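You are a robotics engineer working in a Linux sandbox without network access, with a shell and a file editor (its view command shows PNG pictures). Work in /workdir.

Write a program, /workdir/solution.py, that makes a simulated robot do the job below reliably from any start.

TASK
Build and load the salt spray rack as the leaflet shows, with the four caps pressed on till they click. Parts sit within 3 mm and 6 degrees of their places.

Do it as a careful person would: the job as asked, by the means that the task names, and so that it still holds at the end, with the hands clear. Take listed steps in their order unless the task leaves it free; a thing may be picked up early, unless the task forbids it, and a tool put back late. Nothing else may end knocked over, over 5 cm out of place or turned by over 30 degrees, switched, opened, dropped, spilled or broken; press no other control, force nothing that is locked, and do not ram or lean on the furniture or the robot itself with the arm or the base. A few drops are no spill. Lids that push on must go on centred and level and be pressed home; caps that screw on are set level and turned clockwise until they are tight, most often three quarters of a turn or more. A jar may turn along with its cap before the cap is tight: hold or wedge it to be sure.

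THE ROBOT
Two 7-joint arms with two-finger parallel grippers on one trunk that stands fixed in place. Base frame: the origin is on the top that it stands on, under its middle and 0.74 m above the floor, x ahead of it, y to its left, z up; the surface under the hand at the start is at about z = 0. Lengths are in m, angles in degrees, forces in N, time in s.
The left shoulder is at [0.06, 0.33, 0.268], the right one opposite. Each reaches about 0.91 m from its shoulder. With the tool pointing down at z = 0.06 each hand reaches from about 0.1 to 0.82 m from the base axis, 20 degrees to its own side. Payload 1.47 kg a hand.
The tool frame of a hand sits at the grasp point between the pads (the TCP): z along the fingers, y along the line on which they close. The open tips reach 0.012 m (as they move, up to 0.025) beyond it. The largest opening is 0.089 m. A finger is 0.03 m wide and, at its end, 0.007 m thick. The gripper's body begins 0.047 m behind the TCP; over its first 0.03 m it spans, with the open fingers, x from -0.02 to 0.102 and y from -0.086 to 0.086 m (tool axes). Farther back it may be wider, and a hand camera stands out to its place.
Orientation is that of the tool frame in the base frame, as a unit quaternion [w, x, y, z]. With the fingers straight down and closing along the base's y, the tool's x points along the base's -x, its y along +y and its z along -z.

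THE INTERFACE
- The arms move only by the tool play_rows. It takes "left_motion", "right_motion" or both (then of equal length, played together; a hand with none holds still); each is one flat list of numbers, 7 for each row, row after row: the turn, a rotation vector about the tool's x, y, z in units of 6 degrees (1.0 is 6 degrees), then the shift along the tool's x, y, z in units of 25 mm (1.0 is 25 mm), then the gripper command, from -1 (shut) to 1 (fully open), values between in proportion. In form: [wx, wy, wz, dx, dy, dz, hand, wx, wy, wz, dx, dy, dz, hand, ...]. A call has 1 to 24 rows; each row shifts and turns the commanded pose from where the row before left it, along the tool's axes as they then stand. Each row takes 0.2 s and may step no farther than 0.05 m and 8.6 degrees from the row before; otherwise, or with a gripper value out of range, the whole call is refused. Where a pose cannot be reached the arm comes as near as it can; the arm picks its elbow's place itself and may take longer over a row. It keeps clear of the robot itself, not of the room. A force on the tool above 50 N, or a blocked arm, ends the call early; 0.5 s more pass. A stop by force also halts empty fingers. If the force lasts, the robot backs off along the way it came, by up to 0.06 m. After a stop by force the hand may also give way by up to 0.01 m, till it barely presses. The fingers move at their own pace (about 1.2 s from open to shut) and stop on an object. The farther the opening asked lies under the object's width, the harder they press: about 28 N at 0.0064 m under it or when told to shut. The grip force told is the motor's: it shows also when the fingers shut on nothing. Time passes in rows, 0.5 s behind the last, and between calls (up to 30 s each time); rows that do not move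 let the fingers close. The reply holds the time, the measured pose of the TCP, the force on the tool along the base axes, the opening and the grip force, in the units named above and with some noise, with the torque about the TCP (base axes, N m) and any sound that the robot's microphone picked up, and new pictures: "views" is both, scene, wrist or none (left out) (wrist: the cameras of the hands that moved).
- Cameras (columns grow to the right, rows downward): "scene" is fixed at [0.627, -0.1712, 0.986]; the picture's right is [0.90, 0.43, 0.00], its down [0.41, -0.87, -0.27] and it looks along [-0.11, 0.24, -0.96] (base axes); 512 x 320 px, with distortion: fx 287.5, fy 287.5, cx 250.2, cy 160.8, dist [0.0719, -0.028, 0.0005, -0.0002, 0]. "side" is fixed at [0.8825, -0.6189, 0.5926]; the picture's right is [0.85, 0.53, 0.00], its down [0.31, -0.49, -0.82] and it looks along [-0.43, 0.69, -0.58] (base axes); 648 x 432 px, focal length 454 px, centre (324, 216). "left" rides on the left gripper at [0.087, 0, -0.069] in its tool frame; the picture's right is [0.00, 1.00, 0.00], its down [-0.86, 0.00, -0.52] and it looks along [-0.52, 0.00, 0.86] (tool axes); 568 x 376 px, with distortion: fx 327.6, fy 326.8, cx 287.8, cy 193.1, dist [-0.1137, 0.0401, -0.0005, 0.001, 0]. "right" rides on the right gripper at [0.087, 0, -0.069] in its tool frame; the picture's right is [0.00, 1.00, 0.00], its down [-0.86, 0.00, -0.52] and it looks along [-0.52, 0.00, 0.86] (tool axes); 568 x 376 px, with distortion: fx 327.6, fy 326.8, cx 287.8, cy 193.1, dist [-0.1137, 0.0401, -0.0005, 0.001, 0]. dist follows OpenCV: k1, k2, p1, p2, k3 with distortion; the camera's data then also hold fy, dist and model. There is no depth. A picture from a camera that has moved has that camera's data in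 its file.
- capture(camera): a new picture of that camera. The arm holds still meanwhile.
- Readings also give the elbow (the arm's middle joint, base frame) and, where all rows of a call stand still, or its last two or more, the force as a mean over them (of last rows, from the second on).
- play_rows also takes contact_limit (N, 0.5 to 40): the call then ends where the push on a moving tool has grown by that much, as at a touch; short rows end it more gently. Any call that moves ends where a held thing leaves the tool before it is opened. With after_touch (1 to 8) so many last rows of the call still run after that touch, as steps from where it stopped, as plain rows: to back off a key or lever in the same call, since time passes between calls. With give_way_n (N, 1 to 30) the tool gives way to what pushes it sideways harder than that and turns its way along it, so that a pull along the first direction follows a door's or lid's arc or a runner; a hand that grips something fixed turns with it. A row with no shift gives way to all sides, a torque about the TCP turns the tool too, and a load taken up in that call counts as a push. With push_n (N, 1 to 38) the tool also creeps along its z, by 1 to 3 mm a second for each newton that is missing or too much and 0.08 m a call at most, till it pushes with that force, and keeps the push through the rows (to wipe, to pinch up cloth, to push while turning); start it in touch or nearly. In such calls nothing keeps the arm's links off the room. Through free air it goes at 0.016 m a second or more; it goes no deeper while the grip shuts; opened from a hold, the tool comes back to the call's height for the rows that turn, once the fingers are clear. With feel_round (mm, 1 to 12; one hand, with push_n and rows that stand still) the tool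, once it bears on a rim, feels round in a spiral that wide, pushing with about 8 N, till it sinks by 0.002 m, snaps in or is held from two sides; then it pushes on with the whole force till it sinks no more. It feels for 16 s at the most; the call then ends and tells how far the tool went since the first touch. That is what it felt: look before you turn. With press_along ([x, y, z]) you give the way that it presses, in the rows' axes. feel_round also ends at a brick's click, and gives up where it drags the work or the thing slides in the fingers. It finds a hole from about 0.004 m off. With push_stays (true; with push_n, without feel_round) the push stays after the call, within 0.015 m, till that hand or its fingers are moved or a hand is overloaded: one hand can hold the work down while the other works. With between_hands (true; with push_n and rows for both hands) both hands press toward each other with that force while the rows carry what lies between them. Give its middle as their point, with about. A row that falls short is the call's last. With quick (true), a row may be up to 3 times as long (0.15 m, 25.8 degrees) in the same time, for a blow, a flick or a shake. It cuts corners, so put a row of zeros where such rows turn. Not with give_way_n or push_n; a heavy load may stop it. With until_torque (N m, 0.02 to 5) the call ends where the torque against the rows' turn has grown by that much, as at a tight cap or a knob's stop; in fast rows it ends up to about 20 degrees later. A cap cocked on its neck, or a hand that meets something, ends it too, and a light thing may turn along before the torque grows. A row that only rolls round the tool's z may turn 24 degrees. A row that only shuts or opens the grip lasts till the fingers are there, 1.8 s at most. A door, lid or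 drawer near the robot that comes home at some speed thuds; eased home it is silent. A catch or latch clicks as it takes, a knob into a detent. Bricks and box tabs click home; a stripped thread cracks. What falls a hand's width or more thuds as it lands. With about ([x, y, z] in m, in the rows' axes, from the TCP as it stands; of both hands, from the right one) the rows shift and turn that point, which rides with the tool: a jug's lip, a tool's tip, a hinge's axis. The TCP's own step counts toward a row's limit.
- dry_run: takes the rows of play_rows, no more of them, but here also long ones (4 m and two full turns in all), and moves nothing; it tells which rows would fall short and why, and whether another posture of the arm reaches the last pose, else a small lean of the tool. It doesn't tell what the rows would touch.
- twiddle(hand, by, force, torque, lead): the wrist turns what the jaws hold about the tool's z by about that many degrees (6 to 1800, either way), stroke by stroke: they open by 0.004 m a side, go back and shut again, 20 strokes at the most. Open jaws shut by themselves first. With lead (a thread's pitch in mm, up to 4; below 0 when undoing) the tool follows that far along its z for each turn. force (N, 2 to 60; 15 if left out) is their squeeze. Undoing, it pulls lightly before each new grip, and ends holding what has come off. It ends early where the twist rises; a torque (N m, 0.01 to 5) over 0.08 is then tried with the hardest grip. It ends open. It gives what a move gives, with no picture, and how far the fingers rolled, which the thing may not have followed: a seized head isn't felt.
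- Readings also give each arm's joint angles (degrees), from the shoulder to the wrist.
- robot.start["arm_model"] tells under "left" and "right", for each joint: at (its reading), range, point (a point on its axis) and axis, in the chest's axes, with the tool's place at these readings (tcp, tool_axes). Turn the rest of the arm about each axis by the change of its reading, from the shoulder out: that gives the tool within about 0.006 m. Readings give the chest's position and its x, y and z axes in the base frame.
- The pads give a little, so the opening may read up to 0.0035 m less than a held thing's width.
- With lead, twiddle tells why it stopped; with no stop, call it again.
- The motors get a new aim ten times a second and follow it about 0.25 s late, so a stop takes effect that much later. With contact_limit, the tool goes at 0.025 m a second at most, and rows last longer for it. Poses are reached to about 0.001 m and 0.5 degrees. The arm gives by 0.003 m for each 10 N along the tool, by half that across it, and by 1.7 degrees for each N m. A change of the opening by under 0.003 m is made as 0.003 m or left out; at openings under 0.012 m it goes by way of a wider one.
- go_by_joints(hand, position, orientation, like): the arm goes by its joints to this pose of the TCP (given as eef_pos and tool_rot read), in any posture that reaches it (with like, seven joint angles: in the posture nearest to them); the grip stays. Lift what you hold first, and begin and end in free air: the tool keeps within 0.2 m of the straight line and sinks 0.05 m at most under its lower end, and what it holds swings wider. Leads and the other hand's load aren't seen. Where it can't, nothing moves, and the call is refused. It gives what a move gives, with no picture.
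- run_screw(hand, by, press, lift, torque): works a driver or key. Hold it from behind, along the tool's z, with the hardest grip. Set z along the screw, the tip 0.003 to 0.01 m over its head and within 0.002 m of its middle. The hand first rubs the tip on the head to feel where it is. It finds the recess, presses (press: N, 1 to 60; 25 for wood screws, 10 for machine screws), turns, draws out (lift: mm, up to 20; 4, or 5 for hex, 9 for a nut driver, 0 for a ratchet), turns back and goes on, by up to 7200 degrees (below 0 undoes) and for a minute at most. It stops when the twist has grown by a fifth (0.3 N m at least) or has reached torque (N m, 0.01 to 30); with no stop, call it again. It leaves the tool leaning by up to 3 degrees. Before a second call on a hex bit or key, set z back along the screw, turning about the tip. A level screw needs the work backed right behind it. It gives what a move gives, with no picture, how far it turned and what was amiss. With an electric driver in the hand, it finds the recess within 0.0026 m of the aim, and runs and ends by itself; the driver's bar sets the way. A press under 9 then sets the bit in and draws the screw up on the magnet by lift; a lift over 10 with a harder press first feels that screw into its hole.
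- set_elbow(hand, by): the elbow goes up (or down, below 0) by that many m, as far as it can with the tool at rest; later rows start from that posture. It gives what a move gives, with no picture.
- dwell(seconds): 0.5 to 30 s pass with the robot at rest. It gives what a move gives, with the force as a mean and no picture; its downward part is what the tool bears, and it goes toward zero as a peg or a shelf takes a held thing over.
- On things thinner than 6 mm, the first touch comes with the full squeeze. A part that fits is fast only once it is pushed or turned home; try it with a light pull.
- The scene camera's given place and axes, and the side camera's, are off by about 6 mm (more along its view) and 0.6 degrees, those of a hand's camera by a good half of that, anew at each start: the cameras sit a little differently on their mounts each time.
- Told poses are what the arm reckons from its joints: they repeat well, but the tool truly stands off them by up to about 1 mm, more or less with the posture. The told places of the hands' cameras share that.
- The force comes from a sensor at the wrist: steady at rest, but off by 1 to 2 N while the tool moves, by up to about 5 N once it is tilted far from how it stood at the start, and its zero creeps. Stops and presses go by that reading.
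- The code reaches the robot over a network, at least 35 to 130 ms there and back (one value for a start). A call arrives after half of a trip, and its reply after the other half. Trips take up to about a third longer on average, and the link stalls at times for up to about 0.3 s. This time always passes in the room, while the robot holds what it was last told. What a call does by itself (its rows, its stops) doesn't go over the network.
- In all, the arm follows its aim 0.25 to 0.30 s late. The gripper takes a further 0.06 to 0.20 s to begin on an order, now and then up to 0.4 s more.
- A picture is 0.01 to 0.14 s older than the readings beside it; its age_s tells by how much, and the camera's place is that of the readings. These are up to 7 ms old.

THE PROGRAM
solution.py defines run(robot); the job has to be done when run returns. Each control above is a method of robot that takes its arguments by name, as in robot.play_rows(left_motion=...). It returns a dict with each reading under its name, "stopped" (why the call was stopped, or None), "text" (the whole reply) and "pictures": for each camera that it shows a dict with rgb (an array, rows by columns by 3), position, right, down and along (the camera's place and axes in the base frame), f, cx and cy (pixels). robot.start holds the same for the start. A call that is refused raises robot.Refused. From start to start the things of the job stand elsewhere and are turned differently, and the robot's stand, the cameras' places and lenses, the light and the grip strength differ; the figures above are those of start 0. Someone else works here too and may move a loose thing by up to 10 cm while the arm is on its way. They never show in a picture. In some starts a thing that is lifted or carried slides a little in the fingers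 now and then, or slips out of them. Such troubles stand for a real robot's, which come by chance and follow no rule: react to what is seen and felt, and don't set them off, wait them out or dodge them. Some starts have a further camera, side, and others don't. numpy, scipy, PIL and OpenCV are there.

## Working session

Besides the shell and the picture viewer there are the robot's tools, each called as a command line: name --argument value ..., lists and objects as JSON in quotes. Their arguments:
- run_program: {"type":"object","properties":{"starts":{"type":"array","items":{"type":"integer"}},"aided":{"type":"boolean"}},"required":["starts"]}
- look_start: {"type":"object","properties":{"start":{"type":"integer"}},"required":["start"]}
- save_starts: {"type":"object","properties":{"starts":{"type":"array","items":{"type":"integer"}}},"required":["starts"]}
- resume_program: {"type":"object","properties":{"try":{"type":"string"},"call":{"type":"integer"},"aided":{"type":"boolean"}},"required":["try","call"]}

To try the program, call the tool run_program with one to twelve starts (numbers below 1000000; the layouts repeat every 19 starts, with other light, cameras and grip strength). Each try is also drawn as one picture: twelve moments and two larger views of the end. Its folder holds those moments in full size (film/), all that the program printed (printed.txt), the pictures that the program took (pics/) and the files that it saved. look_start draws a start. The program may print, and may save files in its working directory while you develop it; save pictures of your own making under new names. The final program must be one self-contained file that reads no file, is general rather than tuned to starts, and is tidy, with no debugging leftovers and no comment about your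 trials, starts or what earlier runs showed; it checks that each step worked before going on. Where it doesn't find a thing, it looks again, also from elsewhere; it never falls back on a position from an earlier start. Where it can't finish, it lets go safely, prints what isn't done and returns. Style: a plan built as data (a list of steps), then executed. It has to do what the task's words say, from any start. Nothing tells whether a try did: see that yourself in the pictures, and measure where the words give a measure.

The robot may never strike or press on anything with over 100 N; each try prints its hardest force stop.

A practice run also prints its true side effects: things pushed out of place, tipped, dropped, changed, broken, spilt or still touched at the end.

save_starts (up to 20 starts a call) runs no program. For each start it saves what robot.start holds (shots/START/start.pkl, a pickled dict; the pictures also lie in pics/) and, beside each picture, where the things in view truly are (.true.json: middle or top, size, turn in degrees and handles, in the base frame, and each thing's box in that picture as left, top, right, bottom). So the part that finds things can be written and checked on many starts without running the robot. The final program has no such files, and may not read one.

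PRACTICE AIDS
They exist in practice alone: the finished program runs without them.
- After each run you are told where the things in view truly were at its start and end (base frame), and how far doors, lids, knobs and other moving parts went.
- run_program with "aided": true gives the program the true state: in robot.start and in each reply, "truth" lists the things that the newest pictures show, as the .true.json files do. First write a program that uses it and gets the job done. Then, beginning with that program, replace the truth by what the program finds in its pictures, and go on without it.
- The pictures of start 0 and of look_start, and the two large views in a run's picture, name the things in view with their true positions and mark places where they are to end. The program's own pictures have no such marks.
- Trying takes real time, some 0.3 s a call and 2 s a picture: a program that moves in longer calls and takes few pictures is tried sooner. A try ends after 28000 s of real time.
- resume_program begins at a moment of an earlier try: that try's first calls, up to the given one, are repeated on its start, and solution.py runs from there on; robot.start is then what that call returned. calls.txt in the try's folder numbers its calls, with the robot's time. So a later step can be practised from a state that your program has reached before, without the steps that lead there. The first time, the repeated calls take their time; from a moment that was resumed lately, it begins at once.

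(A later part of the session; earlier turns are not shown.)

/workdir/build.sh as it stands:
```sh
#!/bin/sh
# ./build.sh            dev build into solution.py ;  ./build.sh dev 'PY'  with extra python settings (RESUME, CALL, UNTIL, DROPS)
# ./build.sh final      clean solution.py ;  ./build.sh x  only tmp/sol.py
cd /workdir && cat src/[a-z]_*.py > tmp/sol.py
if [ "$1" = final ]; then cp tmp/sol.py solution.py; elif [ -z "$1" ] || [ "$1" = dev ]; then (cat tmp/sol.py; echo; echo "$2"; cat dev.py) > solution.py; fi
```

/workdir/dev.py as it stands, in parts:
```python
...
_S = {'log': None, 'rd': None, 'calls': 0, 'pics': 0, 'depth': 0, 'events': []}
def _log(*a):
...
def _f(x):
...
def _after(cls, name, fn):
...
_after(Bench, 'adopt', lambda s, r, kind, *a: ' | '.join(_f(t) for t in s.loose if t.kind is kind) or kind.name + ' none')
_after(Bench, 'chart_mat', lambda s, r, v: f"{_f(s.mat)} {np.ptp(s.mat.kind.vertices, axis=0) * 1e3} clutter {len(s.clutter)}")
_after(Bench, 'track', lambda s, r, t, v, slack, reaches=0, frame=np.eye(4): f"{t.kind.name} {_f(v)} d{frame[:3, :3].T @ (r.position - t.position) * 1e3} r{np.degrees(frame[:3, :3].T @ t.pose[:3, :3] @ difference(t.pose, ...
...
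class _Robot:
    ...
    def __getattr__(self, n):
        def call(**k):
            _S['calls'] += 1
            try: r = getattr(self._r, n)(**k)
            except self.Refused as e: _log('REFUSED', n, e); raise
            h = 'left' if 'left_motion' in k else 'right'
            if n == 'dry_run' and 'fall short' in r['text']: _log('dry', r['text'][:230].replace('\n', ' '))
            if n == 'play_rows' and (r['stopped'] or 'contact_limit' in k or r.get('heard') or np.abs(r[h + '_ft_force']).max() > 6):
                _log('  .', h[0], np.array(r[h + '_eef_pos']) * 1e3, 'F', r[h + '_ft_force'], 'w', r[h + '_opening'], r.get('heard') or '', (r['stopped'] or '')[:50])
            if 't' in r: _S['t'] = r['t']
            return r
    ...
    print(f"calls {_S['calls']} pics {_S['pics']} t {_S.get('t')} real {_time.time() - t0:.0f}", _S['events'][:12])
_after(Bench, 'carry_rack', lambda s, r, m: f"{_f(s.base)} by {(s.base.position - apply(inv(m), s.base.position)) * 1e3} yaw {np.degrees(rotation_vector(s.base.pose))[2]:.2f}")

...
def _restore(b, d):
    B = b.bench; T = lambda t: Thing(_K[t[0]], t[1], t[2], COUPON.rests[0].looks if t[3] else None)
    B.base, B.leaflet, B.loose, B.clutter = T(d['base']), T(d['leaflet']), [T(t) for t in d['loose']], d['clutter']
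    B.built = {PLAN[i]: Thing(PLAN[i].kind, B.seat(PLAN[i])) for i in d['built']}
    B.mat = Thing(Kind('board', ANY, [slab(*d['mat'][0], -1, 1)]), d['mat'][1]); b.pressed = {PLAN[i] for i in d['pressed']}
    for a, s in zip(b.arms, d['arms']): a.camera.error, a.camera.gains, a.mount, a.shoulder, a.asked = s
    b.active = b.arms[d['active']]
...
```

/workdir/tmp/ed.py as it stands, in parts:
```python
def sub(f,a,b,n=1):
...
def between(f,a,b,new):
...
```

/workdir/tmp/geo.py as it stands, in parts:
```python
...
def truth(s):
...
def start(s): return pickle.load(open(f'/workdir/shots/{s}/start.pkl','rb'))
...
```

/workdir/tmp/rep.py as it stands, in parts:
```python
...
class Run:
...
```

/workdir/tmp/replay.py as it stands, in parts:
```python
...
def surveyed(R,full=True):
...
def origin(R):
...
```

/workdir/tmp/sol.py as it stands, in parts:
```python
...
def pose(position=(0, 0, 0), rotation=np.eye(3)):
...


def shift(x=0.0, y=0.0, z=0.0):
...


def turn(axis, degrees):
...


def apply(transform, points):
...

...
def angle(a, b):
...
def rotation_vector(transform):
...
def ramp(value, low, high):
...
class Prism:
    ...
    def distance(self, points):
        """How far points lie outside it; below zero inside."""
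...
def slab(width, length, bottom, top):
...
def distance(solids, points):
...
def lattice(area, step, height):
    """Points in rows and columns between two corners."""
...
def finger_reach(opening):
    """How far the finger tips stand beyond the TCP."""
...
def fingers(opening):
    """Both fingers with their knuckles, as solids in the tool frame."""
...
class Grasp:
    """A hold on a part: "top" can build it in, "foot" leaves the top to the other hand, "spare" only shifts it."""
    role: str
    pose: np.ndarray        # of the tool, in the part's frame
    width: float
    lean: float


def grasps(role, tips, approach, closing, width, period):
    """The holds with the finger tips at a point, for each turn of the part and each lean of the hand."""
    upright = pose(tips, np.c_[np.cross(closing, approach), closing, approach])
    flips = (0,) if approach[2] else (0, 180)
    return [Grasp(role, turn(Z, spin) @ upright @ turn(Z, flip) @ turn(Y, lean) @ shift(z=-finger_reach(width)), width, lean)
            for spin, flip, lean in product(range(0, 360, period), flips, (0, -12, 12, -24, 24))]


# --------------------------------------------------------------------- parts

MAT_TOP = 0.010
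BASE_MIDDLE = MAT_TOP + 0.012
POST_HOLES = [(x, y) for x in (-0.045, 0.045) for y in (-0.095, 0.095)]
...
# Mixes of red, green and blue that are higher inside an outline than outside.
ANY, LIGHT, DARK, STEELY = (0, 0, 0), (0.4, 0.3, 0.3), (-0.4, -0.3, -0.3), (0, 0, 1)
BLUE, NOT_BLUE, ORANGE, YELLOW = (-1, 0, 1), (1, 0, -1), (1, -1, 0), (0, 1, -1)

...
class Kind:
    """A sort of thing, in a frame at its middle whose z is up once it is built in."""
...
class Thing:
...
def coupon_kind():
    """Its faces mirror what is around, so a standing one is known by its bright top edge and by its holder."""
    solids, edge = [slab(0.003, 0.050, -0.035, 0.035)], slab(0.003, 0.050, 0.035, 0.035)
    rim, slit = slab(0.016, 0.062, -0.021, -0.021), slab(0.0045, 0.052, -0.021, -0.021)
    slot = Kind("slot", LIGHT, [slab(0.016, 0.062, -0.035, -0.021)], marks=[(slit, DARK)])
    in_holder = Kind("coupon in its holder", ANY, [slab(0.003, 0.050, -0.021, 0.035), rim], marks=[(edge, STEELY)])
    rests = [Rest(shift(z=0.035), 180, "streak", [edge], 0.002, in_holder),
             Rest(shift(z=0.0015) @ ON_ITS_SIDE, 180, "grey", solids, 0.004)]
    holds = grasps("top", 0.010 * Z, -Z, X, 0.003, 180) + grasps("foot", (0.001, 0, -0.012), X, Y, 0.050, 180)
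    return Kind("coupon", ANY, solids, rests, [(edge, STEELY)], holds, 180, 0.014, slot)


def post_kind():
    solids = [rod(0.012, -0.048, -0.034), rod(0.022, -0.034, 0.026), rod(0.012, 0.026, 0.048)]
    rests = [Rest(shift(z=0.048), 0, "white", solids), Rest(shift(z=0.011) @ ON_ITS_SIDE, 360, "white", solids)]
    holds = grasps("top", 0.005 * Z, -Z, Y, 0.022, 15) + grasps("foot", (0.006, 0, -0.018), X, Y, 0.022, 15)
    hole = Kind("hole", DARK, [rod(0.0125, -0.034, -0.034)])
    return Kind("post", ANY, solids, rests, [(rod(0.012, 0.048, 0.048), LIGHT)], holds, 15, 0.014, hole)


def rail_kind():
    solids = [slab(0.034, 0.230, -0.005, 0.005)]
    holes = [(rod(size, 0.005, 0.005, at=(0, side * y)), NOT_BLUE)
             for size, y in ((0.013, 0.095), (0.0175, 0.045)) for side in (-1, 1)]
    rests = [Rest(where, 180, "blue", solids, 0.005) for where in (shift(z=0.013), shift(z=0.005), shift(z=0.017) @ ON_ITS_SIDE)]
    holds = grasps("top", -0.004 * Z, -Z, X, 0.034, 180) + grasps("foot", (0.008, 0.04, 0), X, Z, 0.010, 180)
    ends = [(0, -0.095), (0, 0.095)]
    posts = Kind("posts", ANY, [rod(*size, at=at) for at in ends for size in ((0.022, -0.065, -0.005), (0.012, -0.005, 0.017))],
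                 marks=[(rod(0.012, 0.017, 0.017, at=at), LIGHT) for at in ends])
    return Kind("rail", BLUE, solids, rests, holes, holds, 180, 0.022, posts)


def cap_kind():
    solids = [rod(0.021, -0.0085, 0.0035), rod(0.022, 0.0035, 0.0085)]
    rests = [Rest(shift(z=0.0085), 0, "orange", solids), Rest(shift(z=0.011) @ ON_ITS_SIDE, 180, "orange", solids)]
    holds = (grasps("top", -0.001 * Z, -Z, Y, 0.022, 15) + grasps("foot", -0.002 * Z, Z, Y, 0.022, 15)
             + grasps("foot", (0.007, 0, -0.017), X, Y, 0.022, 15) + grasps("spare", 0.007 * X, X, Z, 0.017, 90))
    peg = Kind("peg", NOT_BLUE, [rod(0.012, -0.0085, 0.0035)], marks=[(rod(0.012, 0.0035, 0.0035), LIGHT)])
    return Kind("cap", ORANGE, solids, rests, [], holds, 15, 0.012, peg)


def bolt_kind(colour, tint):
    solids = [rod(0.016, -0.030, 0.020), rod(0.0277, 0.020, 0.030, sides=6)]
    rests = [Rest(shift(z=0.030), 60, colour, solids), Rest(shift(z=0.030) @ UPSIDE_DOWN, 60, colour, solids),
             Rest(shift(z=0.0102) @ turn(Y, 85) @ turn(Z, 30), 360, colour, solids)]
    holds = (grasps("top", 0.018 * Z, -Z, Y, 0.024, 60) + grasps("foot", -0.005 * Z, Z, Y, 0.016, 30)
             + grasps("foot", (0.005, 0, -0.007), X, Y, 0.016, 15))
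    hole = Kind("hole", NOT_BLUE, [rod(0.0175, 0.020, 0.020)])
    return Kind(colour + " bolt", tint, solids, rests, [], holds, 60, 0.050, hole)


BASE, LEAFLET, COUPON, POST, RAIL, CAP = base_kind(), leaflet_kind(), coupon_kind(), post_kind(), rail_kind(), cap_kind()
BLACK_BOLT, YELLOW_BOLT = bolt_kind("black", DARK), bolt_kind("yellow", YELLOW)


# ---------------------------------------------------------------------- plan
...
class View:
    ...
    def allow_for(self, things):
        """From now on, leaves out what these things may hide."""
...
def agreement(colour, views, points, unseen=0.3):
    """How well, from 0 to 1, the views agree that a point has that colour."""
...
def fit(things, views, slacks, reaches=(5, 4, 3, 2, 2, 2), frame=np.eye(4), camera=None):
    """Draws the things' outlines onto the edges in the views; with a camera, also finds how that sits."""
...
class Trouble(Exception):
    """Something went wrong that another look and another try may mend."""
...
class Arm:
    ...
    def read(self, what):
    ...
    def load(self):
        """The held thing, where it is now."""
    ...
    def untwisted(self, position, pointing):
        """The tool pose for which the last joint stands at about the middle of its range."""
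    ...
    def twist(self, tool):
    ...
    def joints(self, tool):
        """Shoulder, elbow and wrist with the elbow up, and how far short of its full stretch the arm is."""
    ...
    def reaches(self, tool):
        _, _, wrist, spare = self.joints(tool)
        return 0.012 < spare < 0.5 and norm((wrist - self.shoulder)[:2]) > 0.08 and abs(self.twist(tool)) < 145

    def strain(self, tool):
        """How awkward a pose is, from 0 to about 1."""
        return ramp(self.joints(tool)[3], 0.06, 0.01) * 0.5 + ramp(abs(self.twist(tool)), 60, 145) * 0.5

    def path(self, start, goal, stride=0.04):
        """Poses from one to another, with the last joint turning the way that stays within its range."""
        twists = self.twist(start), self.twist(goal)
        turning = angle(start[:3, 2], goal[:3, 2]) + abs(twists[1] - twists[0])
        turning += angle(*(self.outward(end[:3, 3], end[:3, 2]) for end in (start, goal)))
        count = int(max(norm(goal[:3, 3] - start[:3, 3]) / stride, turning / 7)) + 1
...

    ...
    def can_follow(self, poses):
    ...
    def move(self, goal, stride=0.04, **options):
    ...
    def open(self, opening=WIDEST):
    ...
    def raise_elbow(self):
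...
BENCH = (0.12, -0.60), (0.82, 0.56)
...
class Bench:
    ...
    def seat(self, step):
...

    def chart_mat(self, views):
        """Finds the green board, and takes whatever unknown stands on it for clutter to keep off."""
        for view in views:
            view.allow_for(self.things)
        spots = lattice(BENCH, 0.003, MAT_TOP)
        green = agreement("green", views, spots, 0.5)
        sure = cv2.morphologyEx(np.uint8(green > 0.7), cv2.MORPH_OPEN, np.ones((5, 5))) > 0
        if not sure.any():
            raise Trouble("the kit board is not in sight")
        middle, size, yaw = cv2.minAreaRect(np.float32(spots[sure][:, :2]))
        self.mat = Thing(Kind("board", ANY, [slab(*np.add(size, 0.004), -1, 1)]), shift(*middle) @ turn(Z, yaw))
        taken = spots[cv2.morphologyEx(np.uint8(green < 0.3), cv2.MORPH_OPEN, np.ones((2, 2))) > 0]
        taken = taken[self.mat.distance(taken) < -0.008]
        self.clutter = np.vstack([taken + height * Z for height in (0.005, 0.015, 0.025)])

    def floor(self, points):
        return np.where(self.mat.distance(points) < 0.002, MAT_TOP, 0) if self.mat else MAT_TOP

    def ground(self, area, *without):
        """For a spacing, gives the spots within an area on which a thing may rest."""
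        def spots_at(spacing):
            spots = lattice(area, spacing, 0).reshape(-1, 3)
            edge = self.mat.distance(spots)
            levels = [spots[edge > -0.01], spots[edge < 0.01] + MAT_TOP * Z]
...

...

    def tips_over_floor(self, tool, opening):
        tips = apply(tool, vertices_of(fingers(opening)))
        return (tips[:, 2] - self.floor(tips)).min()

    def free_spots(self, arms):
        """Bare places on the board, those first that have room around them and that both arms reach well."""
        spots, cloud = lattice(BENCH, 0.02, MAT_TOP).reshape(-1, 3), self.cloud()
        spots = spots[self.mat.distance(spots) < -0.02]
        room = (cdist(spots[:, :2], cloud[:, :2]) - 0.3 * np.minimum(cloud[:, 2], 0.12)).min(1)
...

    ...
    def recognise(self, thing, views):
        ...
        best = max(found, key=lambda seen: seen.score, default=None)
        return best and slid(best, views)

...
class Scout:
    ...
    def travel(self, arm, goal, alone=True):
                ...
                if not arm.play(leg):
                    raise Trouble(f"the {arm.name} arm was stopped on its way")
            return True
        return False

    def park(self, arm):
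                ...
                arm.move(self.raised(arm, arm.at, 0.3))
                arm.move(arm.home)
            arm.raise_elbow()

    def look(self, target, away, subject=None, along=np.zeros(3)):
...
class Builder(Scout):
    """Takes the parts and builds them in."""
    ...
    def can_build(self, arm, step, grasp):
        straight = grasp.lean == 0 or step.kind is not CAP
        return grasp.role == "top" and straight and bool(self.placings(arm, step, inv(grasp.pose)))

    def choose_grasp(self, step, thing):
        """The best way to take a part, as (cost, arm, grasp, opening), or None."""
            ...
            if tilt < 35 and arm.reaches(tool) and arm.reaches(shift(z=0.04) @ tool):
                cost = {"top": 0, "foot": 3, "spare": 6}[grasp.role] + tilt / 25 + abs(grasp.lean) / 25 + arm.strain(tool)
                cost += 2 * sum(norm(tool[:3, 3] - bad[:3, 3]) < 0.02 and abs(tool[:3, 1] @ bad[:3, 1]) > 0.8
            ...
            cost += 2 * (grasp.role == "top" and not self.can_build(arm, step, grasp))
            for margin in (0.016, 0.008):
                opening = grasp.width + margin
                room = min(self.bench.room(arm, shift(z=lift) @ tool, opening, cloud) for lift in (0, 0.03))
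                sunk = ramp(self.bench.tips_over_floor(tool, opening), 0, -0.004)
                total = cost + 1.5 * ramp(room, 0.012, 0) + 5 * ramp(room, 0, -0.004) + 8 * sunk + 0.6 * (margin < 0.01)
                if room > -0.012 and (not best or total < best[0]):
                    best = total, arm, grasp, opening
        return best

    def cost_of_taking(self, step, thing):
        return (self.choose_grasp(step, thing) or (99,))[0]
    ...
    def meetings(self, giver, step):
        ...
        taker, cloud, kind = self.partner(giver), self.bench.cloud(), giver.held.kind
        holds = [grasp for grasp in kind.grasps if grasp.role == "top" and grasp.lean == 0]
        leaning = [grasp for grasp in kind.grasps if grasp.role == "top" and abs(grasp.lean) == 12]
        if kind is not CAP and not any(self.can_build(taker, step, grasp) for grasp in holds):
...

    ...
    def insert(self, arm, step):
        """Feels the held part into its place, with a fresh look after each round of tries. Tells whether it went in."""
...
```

View /workdir/tmp/v.png

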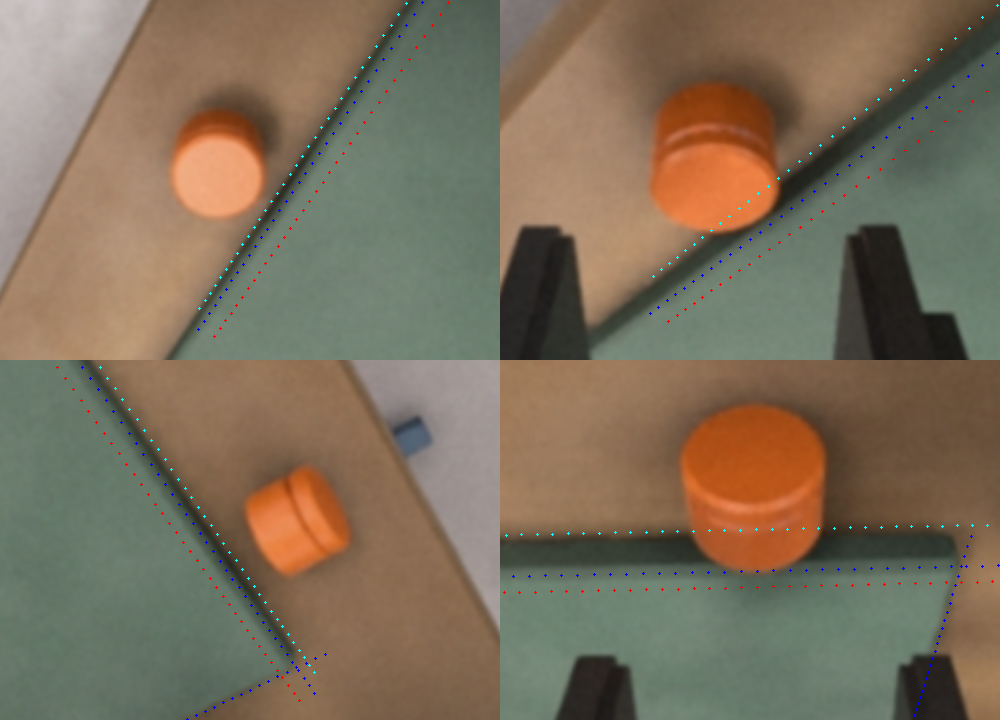

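```bash
cd /workdir && ./build.sh x && (cat tmp/sol.py; cat <<'EOF'

def run(robot):
    np.set_printoptions(precision=0, suppress=True, linewidth=200)
    b = Builder(robot); arm = b.arms[0]
    print([j['range'] for j in robot.start['arm_model']['right']] if isinstance(robot.start['arm_model']['right'], list) else robot.start['arm_model']['right']['range'])
    arm.move(arm.untwisted(np.array((0.42, -0.35, 0.2)), -Z))
    for z in (0.03, 0.1, 0.17, 0.25):
        line = []
        for d in (0.10, 0.13, 0.16, 0.19, 0.22):
            for tw in (-90, 0, 90):
                goal = arm.untwisted(np.array((0.06 + d, -0.35, z)), -Z) @ turn(Z, tw)
                up = shift(z=max(0.17 - z, 0)) @ goal
                line.append('.' if arm.can_follow(arm.path(arm.at, up) + arm.path(up, goal)) else 'X')
            line.append(' ')
        print(z, ''.join(line))
    for p in ((0.30, -0.353, 0.17), (0.219, -0.353, 0.17), (0.219, -0.353, 0.06), (0.219, -0.353, 0.17), (0.34, -0.3, 0.17), (0.45, -0.15, 0.2)):
        ok = arm.move(arm.untwisted(np.array(p), -Z))
        print(p, ok, (arm.measured - arm.at)[:3, 3] * 1e3, arm.read('joint angles'), arm.read('elbow') * 1e3, arm.joints(arm.at)[1] * 1e3, arm.readings['t'])
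EOF
) > solution.py
```

```text
(no output)
```

resume_program --try "010_start60" --call 0

```text
refused: call: 1 to 531 in that try
```

run_program --starts '[60]' --aided true

```text
start 60: the program ran to its end; ended at 22 s after 68 calls; force stops 0; side effects: none; picture: runs/015_start60/film.png
truly, at the start (base frame, m): steel coupon middle [0.345, 0.25, 0.045], turned 90.0 degrees; rack post middle [0.355, -0.23, 0.058], turned 90.0 degrees; rack post middle [0.355, -0.295, 0.058], turned 90.0 degrees; rack post middle [0.425, -0.23, 0.058], turned 90.0 degrees; rack post middle [0.425, -0.295, 0.058], turned 90.0 degrees; hanging rail middle [0.503, -0.05, 0.023], turned 90.0 degrees; yellow zinc specimen bolt middle [0.425, 0.13, 0.04], turned 90.0 degrees; black oxide specimen bolt middle [0.278, 0.263, 0.03], turned 173.0 degrees; hanging rail middle [0.565, -0.05, 0.023], turned 90.0 degrees; yellow zinc specimen bolt middle [0.618, 0.115, 0.03], turned -56.0 degrees; black oxide specimen bolt middle [0.452, 0.248, 0.04], turned -38.0 degrees; post cap middle [0.609, -0.246, 0.009], turned -12.0 degrees; post cap middle [0.614, -0.153, 0.009], turned -40.0 degrees; post cap middle [0.218, -0.353, 0.009], turned -162.0 degrees; post cap middle [0.613, -0.371, 0.011], turned 91.0 degrees; salt spray rack leaflet middle [0.193, -0.06, 0.133], turned 89.0 degrees
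truly, at the end (base frame, m): steel coupon middle [0.345, 0.25, 0.045], turned 90.0 degrees; rack post middle [0.355, -0.23, 0.058], turned 90.0 degrees; rack post middle [0.355, -0.295, 0.058], turned 90.0 degrees; rack post middle [0.425, -0.23, 0.058], turned 90.0 degrees; rack post middle [0.425, -0.295, 0.058], turned 90.0 degrees; hanging rail middle [0.503, -0.05, 0.023], turned 90.0 degrees; yellow zinc specimen bolt middle [0.425, 0.13, 0.04], turned 90.0 degrees; black oxide specimen bolt middle [0.278, 0.263, 0.03], turned 173.0 degrees; hanging rail middle [0.565, -0.05, 0.023], turned 90.0 degrees; yellow zinc specimen bolt middle [0.618, 0.115, 0.03], turned -56.0 degrees; black oxide specimen bolt middle [0.452, 0.248, 0.04], turned -38.0 degrees; post cap middle [0.609, -0.246, 0.009], turned -12.0 degrees; post cap middle [0.614, -0.153, 0.009], turned -40.0 degrees; post cap middle [0.218, -0.353, 0.009], turned -162.0 degrees; post cap middle [0.613, -0.371, 0.011], turned 91.0 degrees; rack base middle [0.39, -0.05, 0.029], turned 90.0 degrees
[[-175.0, 175.0], [-116.0, 118.0], [-175.0, 175.0], [-3.0, 181.0], [-175.0, 175.0], [-95.0, 178.0], [-175.0, 175.0]]
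0.03 XXX XXX XXX ... ... 
0.1 XXX XXX ... ... ... 
0.17 XXX X.X ... ... ... 
0.25 X.X X.X ... ... ... 
(0.3, -0.353, 0.17) True [-0.  0. -2.] [  2. -46.  -8. 164.  -6.  62.   5.] [-115. -344.  509.] [-113. -313.  510.] 14.9
(0.219, -0.353, 0.17) True [ 1. -0. -2.] [ -1. -74.  -6. 174.  -6.  80.   6.] [-208. -329.  398.] [-203. -292.  401.] 16.1
(0.219, -0.353, 0.06) True [2. 1. 7.] [  39. -116.  -78.  181.  -77.  115.   48.] [-118. -538.  152.] [-174. -296.  448.] 17.7
(0.219, -0.353, 0.17) True [ 1. -0.  7.] [  55. -100.  -41.  167.  -43.  109.   54.] [ -81. -592.  257.] [-203. -292.  401.] 19.0
(0.34, -0.3, 0.17) True [2. 0. 6.] [ 83. -79. -58. 150. -57.  95.  52.] [  69. -616.  351.] [ -63. -343.  539.] 20.6
(0.45, -0.15, 0.2) True [1. 1. 6.] [123. -63. -72. 122. -58.  90.  44.] [ 240. -516.  414.] [  81. -320.  565.] 22.4
```

```bash
cd /workdir && cat > tmp/e4.py <<'EOF'
import sys; sys.path.insert(0,'tmp')
from ed import *
between('B','    role: str\n','# --------------------------------------------------------------------- parts','''    role: str
    pose: np.ndarray        # of the tool, in the part's frame
    width: float
    lean: float
    shallow: bool


def grasps(role, touch, approach, closing, width, period, depths, aside=(0, 0, 0)):
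    """The holds around a point, for each turn of the part, each lean of the hand and each depth of the tips past it."""
    holds = []
    for spin, flip, lean, depth in product(range(0, 360, period), (0,) if approach[2] else (0, 180), (0, -12, 12, -24, 24), depths):
        axes = pose(rotation=np.c_[np.cross(closing, approach), closing, approach]) @ turn(Z, flip)
        tool = pose(touch) @ axes @ turn(Y, lean) @ pose(aside @ axes[:3, :3]) @ shift(z=depth - finger_reach(width))
        holds.append(Grasp(role, turn(Z, spin) @ tool, width, lean, depth < depths[0]))
    return holds


''')
sub('B','''grasps("top", 0.010 * Z, -Z, X, 0.003, 180) + grasps("foot", (0.001, 0, -0.012), X, Y, 0.050, 180)''',
 '''grasps("top", 0.020 * Z, -Z, X, 0.003, 180, [0.010]) + grasps("foot", -0.012 * Z, X, Y, 0.050, 180, [0.001])''')
sub('B','''grasps("top", 0.005 * Z, -Z, Y, 0.022, 15) + grasps("foot", (0.006, 0, -0.018), X, Y, 0.022, 15)''',
 '''grasps("top", 0.015 * Z, -Z, Y, 0.022, 15, [0.010]) + grasps("foot", -0.018 * Z, X, Y, 0.022, 15, [0.006, 0.0005])''')
sub('B','''grasps("top", -0.004 * Z, -Z, X, 0.034, 180) + grasps("foot", (0.008, 0.04, 0), X, Z, 0.010, 180)''',
 '''grasps("top", 0 * Z, -Z, X, 0.034, 180, [0.004, 0.001]) + grasps("foot", 0.04 * Y, X, Z, 0.010, 180, [0.008])''')
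between('B','    holds = (grasps("top", -0.001','    peg = Kind','''    holds = [*grasps("top", 0.0055 * Z, -Z, Y, 0.022, 15, [0.0065, 0.003]),
             *grasps("foot", -0.0055 * Z, Z, Y, 0.021, 15, [0.003]),
             *grasps("foot", -0.0055 * Z, X, Y, 0.021, 15, [0.007, 0.004], aside=-0.0115 * Z),
             *grasps("spare", 0 * Z, X, Z, 0.017, 30, [0.005, -0.001])]
''')
between('B','    holds = (grasps("top", 0.018','    hole = Kind("hole", NOT_BLUE','''    holds = [*grasps("top", 0.025 * Z, -Z, Y, 0.024, 60, [0.007]),
             *grasps("foot", -0.015 * Z, Z, Y, 0.016, 30, [0.010]),
             *grasps("foot", -0.007 * Z, X, Y, 0.016, 15, [0.005, 0.003]),
             *grasps("spare", 0 * Z, X, Z, 0.060, 30, [0.004, -0.002])]
''')
sub('B','ANY, LIGHT, DARK, STEELY = (0, 0, 0), (0.4, 0.3, 0.3), (-0.4, -0.3, -0.3), (0, 0, 1)\nBLUE, NOT_BLUE, ORANGE, YELLOW = (-1, 0, 1), (1, 0, -1), (1, -1, 0), (0, 1, -1)',
 'ANY, LIGHT, DARK, STEELY = (0, 0, 0), (0.4, 0.3, 0.3), (-0.4, -0.3, -0.3), (0, 0, 1)\nBLUE, NOT_BLUE, ORANGE, YELLOW, GREEN = (-1, 0, 1), (1, 0, -1), (1, -1, 0), (0, 1, -1), (-1, 1, 0)')
sub('B','''BLACK_BOLT, YELLOW_BOLT = bolt_kind("black", DARK), bolt_kind("yellow", YELLOW)
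''','''BLACK_BOLT, YELLOW_BOLT = bolt_kind("black", DARK), bolt_kind("yellow", YELLOW)
MAT = Kind("board", GREEN, [slab(0.290, 0.720, 0, MAT_TOP)])
''')
between('E','    def chart_mat(','    def ground(','''    def chart_mat(self, views):
        """Finds the green board, and takes whatever unknown stands on it for clutter to keep off."""
        for view in views:
            view.allow_for(self.things)
        spots = lattice(BENCH, 0.003, MAT_TOP)
        green = agreement("green", views, spots, 0.5)
        sure = cv2.morphologyEx(np.uint8(green > 0.7), cv2.MORPH_OPEN, np.ones((5, 5))) > 0
        if not sure.any():
            raise Trouble("the kit board is not in sight")
        middle, size, yaw = cv2.minAreaRect(np.float32(spots[sure][:, :2]))
        self.mat = Thing(MAT, shift(*middle) @ turn(Z, yaw + 90 * (size[0] > size[1])))
        fit([self.mat], [view for view in views if view.pose[2, 3] > 0.35], (3, 3, 0.1, 0.1, 0.1, 1))
        taken = spots[cv2.morphologyEx(np.uint8(green < 0.3), cv2.MORPH_OPEN, np.ones((2, 2))) > 0]
        taken = taken[self.off_mat(taken) < -0.008]
        self.clutter = np.vstack([taken + height * Z for height in (0.005, 0.015, 0.025)])

    def off_mat(self, points):
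        """How far outside the board's edge points lie, as seen from above."""
        return (abs(apply(inv(self.mat.pose), points)[:, :2]) - MAT.vertices[:, :2].max(0)).max(1)

''')
sub('E','edge = self.mat.distance(spots)','edge = self.off_mat(spots)')
sub('E','spots[self.mat.distance(spots) < -0.02]','spots[self.off_mat(spots) < -0.02]')
between('E','    def tips_over_floor(','    def free_spots(','''    def tips_over_floor(self, tool, opening):
        """How far the ends of the fingers stay above the top or the board, whichever is under them."""
        edges = [np.linspace(a, b, 16) for solid in fingers(opening)[:4] for a, b in combinations(solid.vertices, 2)
                 if a[2] == b[2] == solid.top]
        tips = apply(tool, np.vstack(edges))
        return (tips[:, 2] - MAT_TOP * (self.off_mat(tips) < 0.0015)).min()

''')
sub('D','0.012 < spare < 0.5 and norm((wrist - self.shoulder)[:2]) > 0.08','0.012 < spare < 0.535 and norm((wrist - self.shoulder)[:2]) > 0.08')
between('D','    def strain(','    def path(','''    def strain(self, tool):
        """How awkward a pose is, from 0 to about 1."""
        spare = self.joints(tool)[3]
        stretched, folded, crossed = ramp(spare, 0.06, 0.01), ramp(spare, 0.48, 0.535), ramp(-tool[1, 3] * self.side, 0.2, 0.35)
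        return (stretched + folded + ramp(abs(self.twist(tool)), 60, 145)) / 2 + 2 * crossed

''')
sub('G','straight = grasp.lean == 0 or step.kind is not CAP','straight = abs(grasp.lean) < 15 or step.kind is not CAP')
sub('G','''{"top": 0, "foot": 3, "spare": 6}[grasp.role] + tilt / 25 + abs(grasp.lean) / 25 + arm.strain(tool)''',
 '''{"top": 0, "foot": 3, "spare": 6}[grasp.role] + (tilt + abs(grasp.lean)) / 25 + 0.7 * grasp.shallow + arm.strain(tool)''')
between('G','            for margin in (0.016, 0.008):','        return best','''            for margin in (0.016, 0.008):
                opening = grasp.width + margin
                over = self.bench.tips_over_floor(tool, opening)
                if over < -0.002:
                    continue
                room = min(self.bench.room(arm, shift(z=lift) @ tool, opening, cloud) for lift in (0, 0.03))
                total = cost + 1.5 * ramp(room, 0.012, 0) + 5 * ramp(room, 0, -0.004) + 3 * ramp(over, 0, -0.002) + 0.6 * (margin < 0.01)
                if room > -0.012 and (not best or total < best[0]):
                    best = total, arm, grasp, opening
''')
sub('G','''holds = [grasp for grasp in kind.grasps if grasp.role == "top" and grasp.lean == 0]
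        leaning = [grasp for grasp in kind.grasps if grasp.role == "top" and abs(grasp.lean) == 12]''',
'''holds, leaning = ([grasp for grasp in kind.grasps if grasp.role == "top" and not grasp.shallow and abs(grasp.lean) == lean]
                          for lean in (0, 12))''')
sub('F','''                    raise Trouble(f"the {arm.name} arm was stopped on its way")
''','''                    raise Trouble(f"the {arm.name} arm was stopped on its way")
            arm.raise_elbow()
''')
sub('F','''                arm.move(arm.home)
            arm.raise_elbow()
''','''                arm.move(arm.home)
''')
sub('dev.py',"B.mat = Thing(Kind('board', ANY, [slab(*d['mat'][0], -1, 1)]), d['mat'][1]);","B.mat = Thing(MAT, d['mat'][1] @ turn(Z, 90 * (d['mat'][0][0] > d['mat'][0][1])));")
sub('dev.py',"{_f(s.mat)} {np.ptp(s.mat.kind.vertices, axis=0) * 1e3}","{_f(s.mat)}")
sub('dev.py',"if 't' in r: _S['t']","if n == 'set_elbow': _log('set_elbow', k['hand'])\n            if 't' in r: _S['t']")
sub('dev.py',"_after(Bench, 'carry_rack'","_after(Builder, 'choose_grasp', lambda s, r, step, t: _S['depth'] > 1 and r and f\"{r[0]:.1f} {r[1].name} {_f(r[2])} sh{int(r[2].shallow)} open{r[3] * 1e3:.0f}\")\n_after(Bench, 'carry_rack'")
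EOF
python3 tmp/e4.py && ./build.sh && cat > tmp/t18.py <<'EOF'
"""mat fit + grasp choices for all layouts from truth"""
from replay import *
import time
for d in sys.argv[1:]:
    R=Run(d); b=surveyed(R,False); print(d,(b.bench.mat.position-origin(R))*1e3,np.degrees(S.rotation_vector(b.bench.mat.pose))[2],b.bench.mat.score,len(b.bench.clutter))
EOF
cd tmp && (OMP_NUM_THREADS=1 python3 t18.py 010_start60 010_start70 009_start57 009_start58 & OMP_NUM_THREADS=1 python3 t18.py 010_start73 010_start78 009_start59 009_start63; wait); python3 -c "
from geo import *
print(truth(16)[10], truth(3)[14])"
```

```text
010_start73 [54.9  0.1 -0.1] 0.09617543779509083 0.9394626968103252 2568
010_start78 [55.  -0.2 -0.1] -0.029484354896762405 0.94095404143662 2469
009_start59 [54.8 -0.  -0.1] 179.98534985561793 0.9101531850634947 2199
009_start63 [54.7  1.2 -0.1] 0.19229969372227226 0.8698393418865019 2727
010_start60 [55.4 -0.3 -0.1] -179.95434017545273 0.9219108666112662 1884
010_start70 [54.6 -0.6 -0.1] -179.95309489175278 0.8819335806064117 2577
009_start57 [54.9 -1.  -0.1] 179.90288173883334 0.8025210437647785 2382
009_start58 [55.  -1.5 -0.1] 179.89226829434878 0.8071290971221813 2856
{'name': 'black oxide specimen bolt', 'centre': [0.463, 0.277, 0.01], 'size': [0.024, 0.028, 0.06], 'yaw': 10.0, 'tilt': 85, 'foot_top_z': [-0.004, 0.025], 'box': [422, 128, 443, 176]} {'name': 'post cap', 'centre': [0.613, -0.371, 0.011], 'size': [0.022, 0.022, 0.017], 'yaw': 92.0, 'tilt': 86, 'foot_top_z': [-0.001, 0.022]}
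```

```bash
cd /workdir && cat > tmp/t19.py <<'EOF'
"""grasp choices for all layouts from truth"""
from replay import *
import time
def world(s,flip=0):
    st=pickle.load(open(f'/workdir/shots/{s}/start.pkl','rb'))
    class Rob: start=st
    b=S.Builder(Rob); B=b.bench; T=truth(s); c=[t for t in T if 'coupon' in t['name']][0]['centre']; o=np.array([c[0]+.045,c[1]-.3,0])
    B.base=S.Thing(S.BASE,S.pose(o+(0,0,.022))); B.mat=S.Thing(S.MAT,S.pose(o+(.055,0,0)))
    for t in T:
        n=t['name']; P=S.pose(t['centre']); tilt=t.get('tilt',0) or 0
        if 'leaflet' in n: B.leaflet=S.Thing(S.LEAFLET,P@S.turn(S.Z,t['yaw']-90)@S.turn(S.Y,-29.5)); continue
        k=[k for w,k in (('coupon',S.COUPON),('cap',S.CAP),('post',S.POST),('rail',S.RAIL),('yellow',S.YELLOW_BOLT),('black',S.BLACK_BOLT)) if w in n]
        if not k: continue
        k=k[0]
        if k is S.CAP: P=S.shift(z=-.0005*(tilt<45 or tilt>135))@P@S.turn(S.Z,t['yaw']-90+180*flip)@S.turn(S.Y,tilt)
        elif 'bolt' in n and tilt>45 and tilt<135: P=P@S.turn(S.Z,t['yaw']+180*flip)@S.turn(S.Y,85)@S.turn(S.Z,30)
        elif 'bolt' in n: P=P@S.turn(S.Z,t['yaw'])@S.turn(S.X,tilt)
        B.loose.append(S.Thing(k,P))
    return b
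if __name__=='__main__':
  for s in map(int,sys.argv[1:]):
    for flip in (0,1):
        b=world(s,flip); B=b.bench; out=[]; t0=time.time(); odd=False
        for step in S.PLAN:
            th=min([t for t in B.loose if t.kind is step.kind],key=lambda t:b.cost_of_taking(step,t)); c=b.choose_grasp(step,th)
            if not c: out.append(f"{step.kind.name}NONE"); 
            elif c[0]>1.6 or c[2].lean or c[2].shallow: out.append(f"{step.kind.name[:3]}{(th.position*1e3).round().astype(int)}t{S.angle(th.axis,S.Z):.0f} {c[0]:.1f}{c[1].name[0]} {c[2].role}/{c[2].lean}{'s'*c[2].shallow}{'n'*(c[3]-c[2].width<.01)}{'' if b.can_build(c[1],step,c[2]) else '!'};")
            odd|=45<S.angle(th.axis,S.Z)<135
            if c: b.active=c[1]
            B.loose.remove(th); B.built[step]=S.Thing(step.kind,B.seat(step))
        print(s,flip,*out,'%.0fs'%(time.time()-t0),flush=True)
        if not odd: break
EOF
cd tmp && (OMP_NUM_THREADS=1 python3 t19.py 0 1 2 3 4 5 6 7 8 > o1.txt & OMP_NUM_THREADS=1 python3 t19.py 9 10 11 12 13 14 15 16 17 18 > o2.txt; wait); cat o1.txt o2.txt
```

```text
0 0 rai[553   0  23]t0 1.7r top/0; 12s
1 0 rai[553 -50  23]t0 1.7r top/0; cap[ 676 -313    8]t180 3.7r foot/0!; 11s
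2 0 rai[553   0  23]t0 1.7r top/0; yel[336 358  10]t85 3.6l foot/0!; 13s
2 1 rai[553   0  23]t0 1.7r top/0; yel[336 358  10]t85 5.5l foot/0s!; 13s
3 0 rai[503 -50  23]t0 1.6r top/0; cap[ 219 -353    8]t0 1.5r top/-12; cap[ 613 -371   11]t86 5.6r foot/-12s!; 10s
3 1 rai[503 -50  23]t0 1.6r top/0; cap[ 219 -353    8]t0 1.5r top/-12; cap[ 613 -371   11]t86 3.8r foot/0!; 10s
4 0 rai[553   0  23]t0 1.7r top/0; cap[ 663 -300   11]t86 3.8r foot/0!; 11s
4 1 rai[553   0  23]t0 1.7r top/0; cap[ 663 -300   11]t86 6.3r foot/-24s!; 12s
5 0 rai[ 553 -100   23]t0 1.7r top/0; bla[320 157  10]t85 3.6l foot/0!; 14s
5 1 rai[ 553 -100   23]t0 1.7r top/0; bla[320 157  10]t85 4.2l foot/-12!; 15s
6 0 rai[553   0  23]t0 1.7r top/0; 13s
7 0 rai[553   0  23]t0 1.7r top/0; bla[427 390  10]t85 4.8l foot/-12n!; 13s
7 1 rai[553   0  23]t0 1.7r top/0; bla[427 390  10]t85 3.6l foot/0!; 13s
8 0 rai[553 -50  23]t0 1.7r top/0; bla[469 339  10]t85 5.4l foot/0sn!; 13s
8 1 rai[553 -50  23]t0 1.7r top/0; bla[469 339  10]t85 3.7l foot/0!; 13s
9 0 rai[503 -50  23]t0 1.6r top/0; 12s
10 0 rai[503 -50  23]t0 1.6r top/0; cap[ 248 -306    8]t0 1.7r top/-12; 18s
11 0 rai[ 553 -100   23]t0 1.7r top/0; cap[ 671 -120    8]t0 1.6r top/0; 16s
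12 0 rai[603 -50  23]t0 1.7r top/0; cap[722  51   8]t0 1.8l top/12; 11s
13 0 rai[ 603 -100   23]t0 1.7r top/0; cap[ 379 -366   11]t86 4.9r foot/-12!; 11s
13 1 rai[ 603 -100   23]t0 1.7r top/0; cap[ 379 -366   11]t86 6.8r foot/12s!; 11s
14 0 rai[603 -50  23]t0 1.7r top/0; rai[665 -50  23]t0 2.0r top/0; yel[715 -24  30]t0 1.9r top/12; 12s
15 0 rai[503 -50  23]t0 1.6r top/0; 13s
16 0 cou[445 200  45]t0 2.0l top/0; rai[ 603 -100   23]t0 1.7r top/0; cap[707 -11   8]t0 3.6r top/12n; yel[719  49  30]t0 1.7l top/12; bla[463 277  10]t85 5.6l foot/0s!; 18s
16 1 cou[445 200  45]t0 2.0l top/0; rai[ 603 -100   23]t0 1.7r top/0; cap[707 -11   8]t0 3.6r top/12n; yel[719  49  30]t0 1.7l top/12; bla[463 277  10]t85 5.4l foot/0sn!; 18s
17 0 rai[ 603 -150   23]t0 1.7r top/0; 12s
18 0 rai[503 -50  23]t0 1.6r top/0; 13s
```

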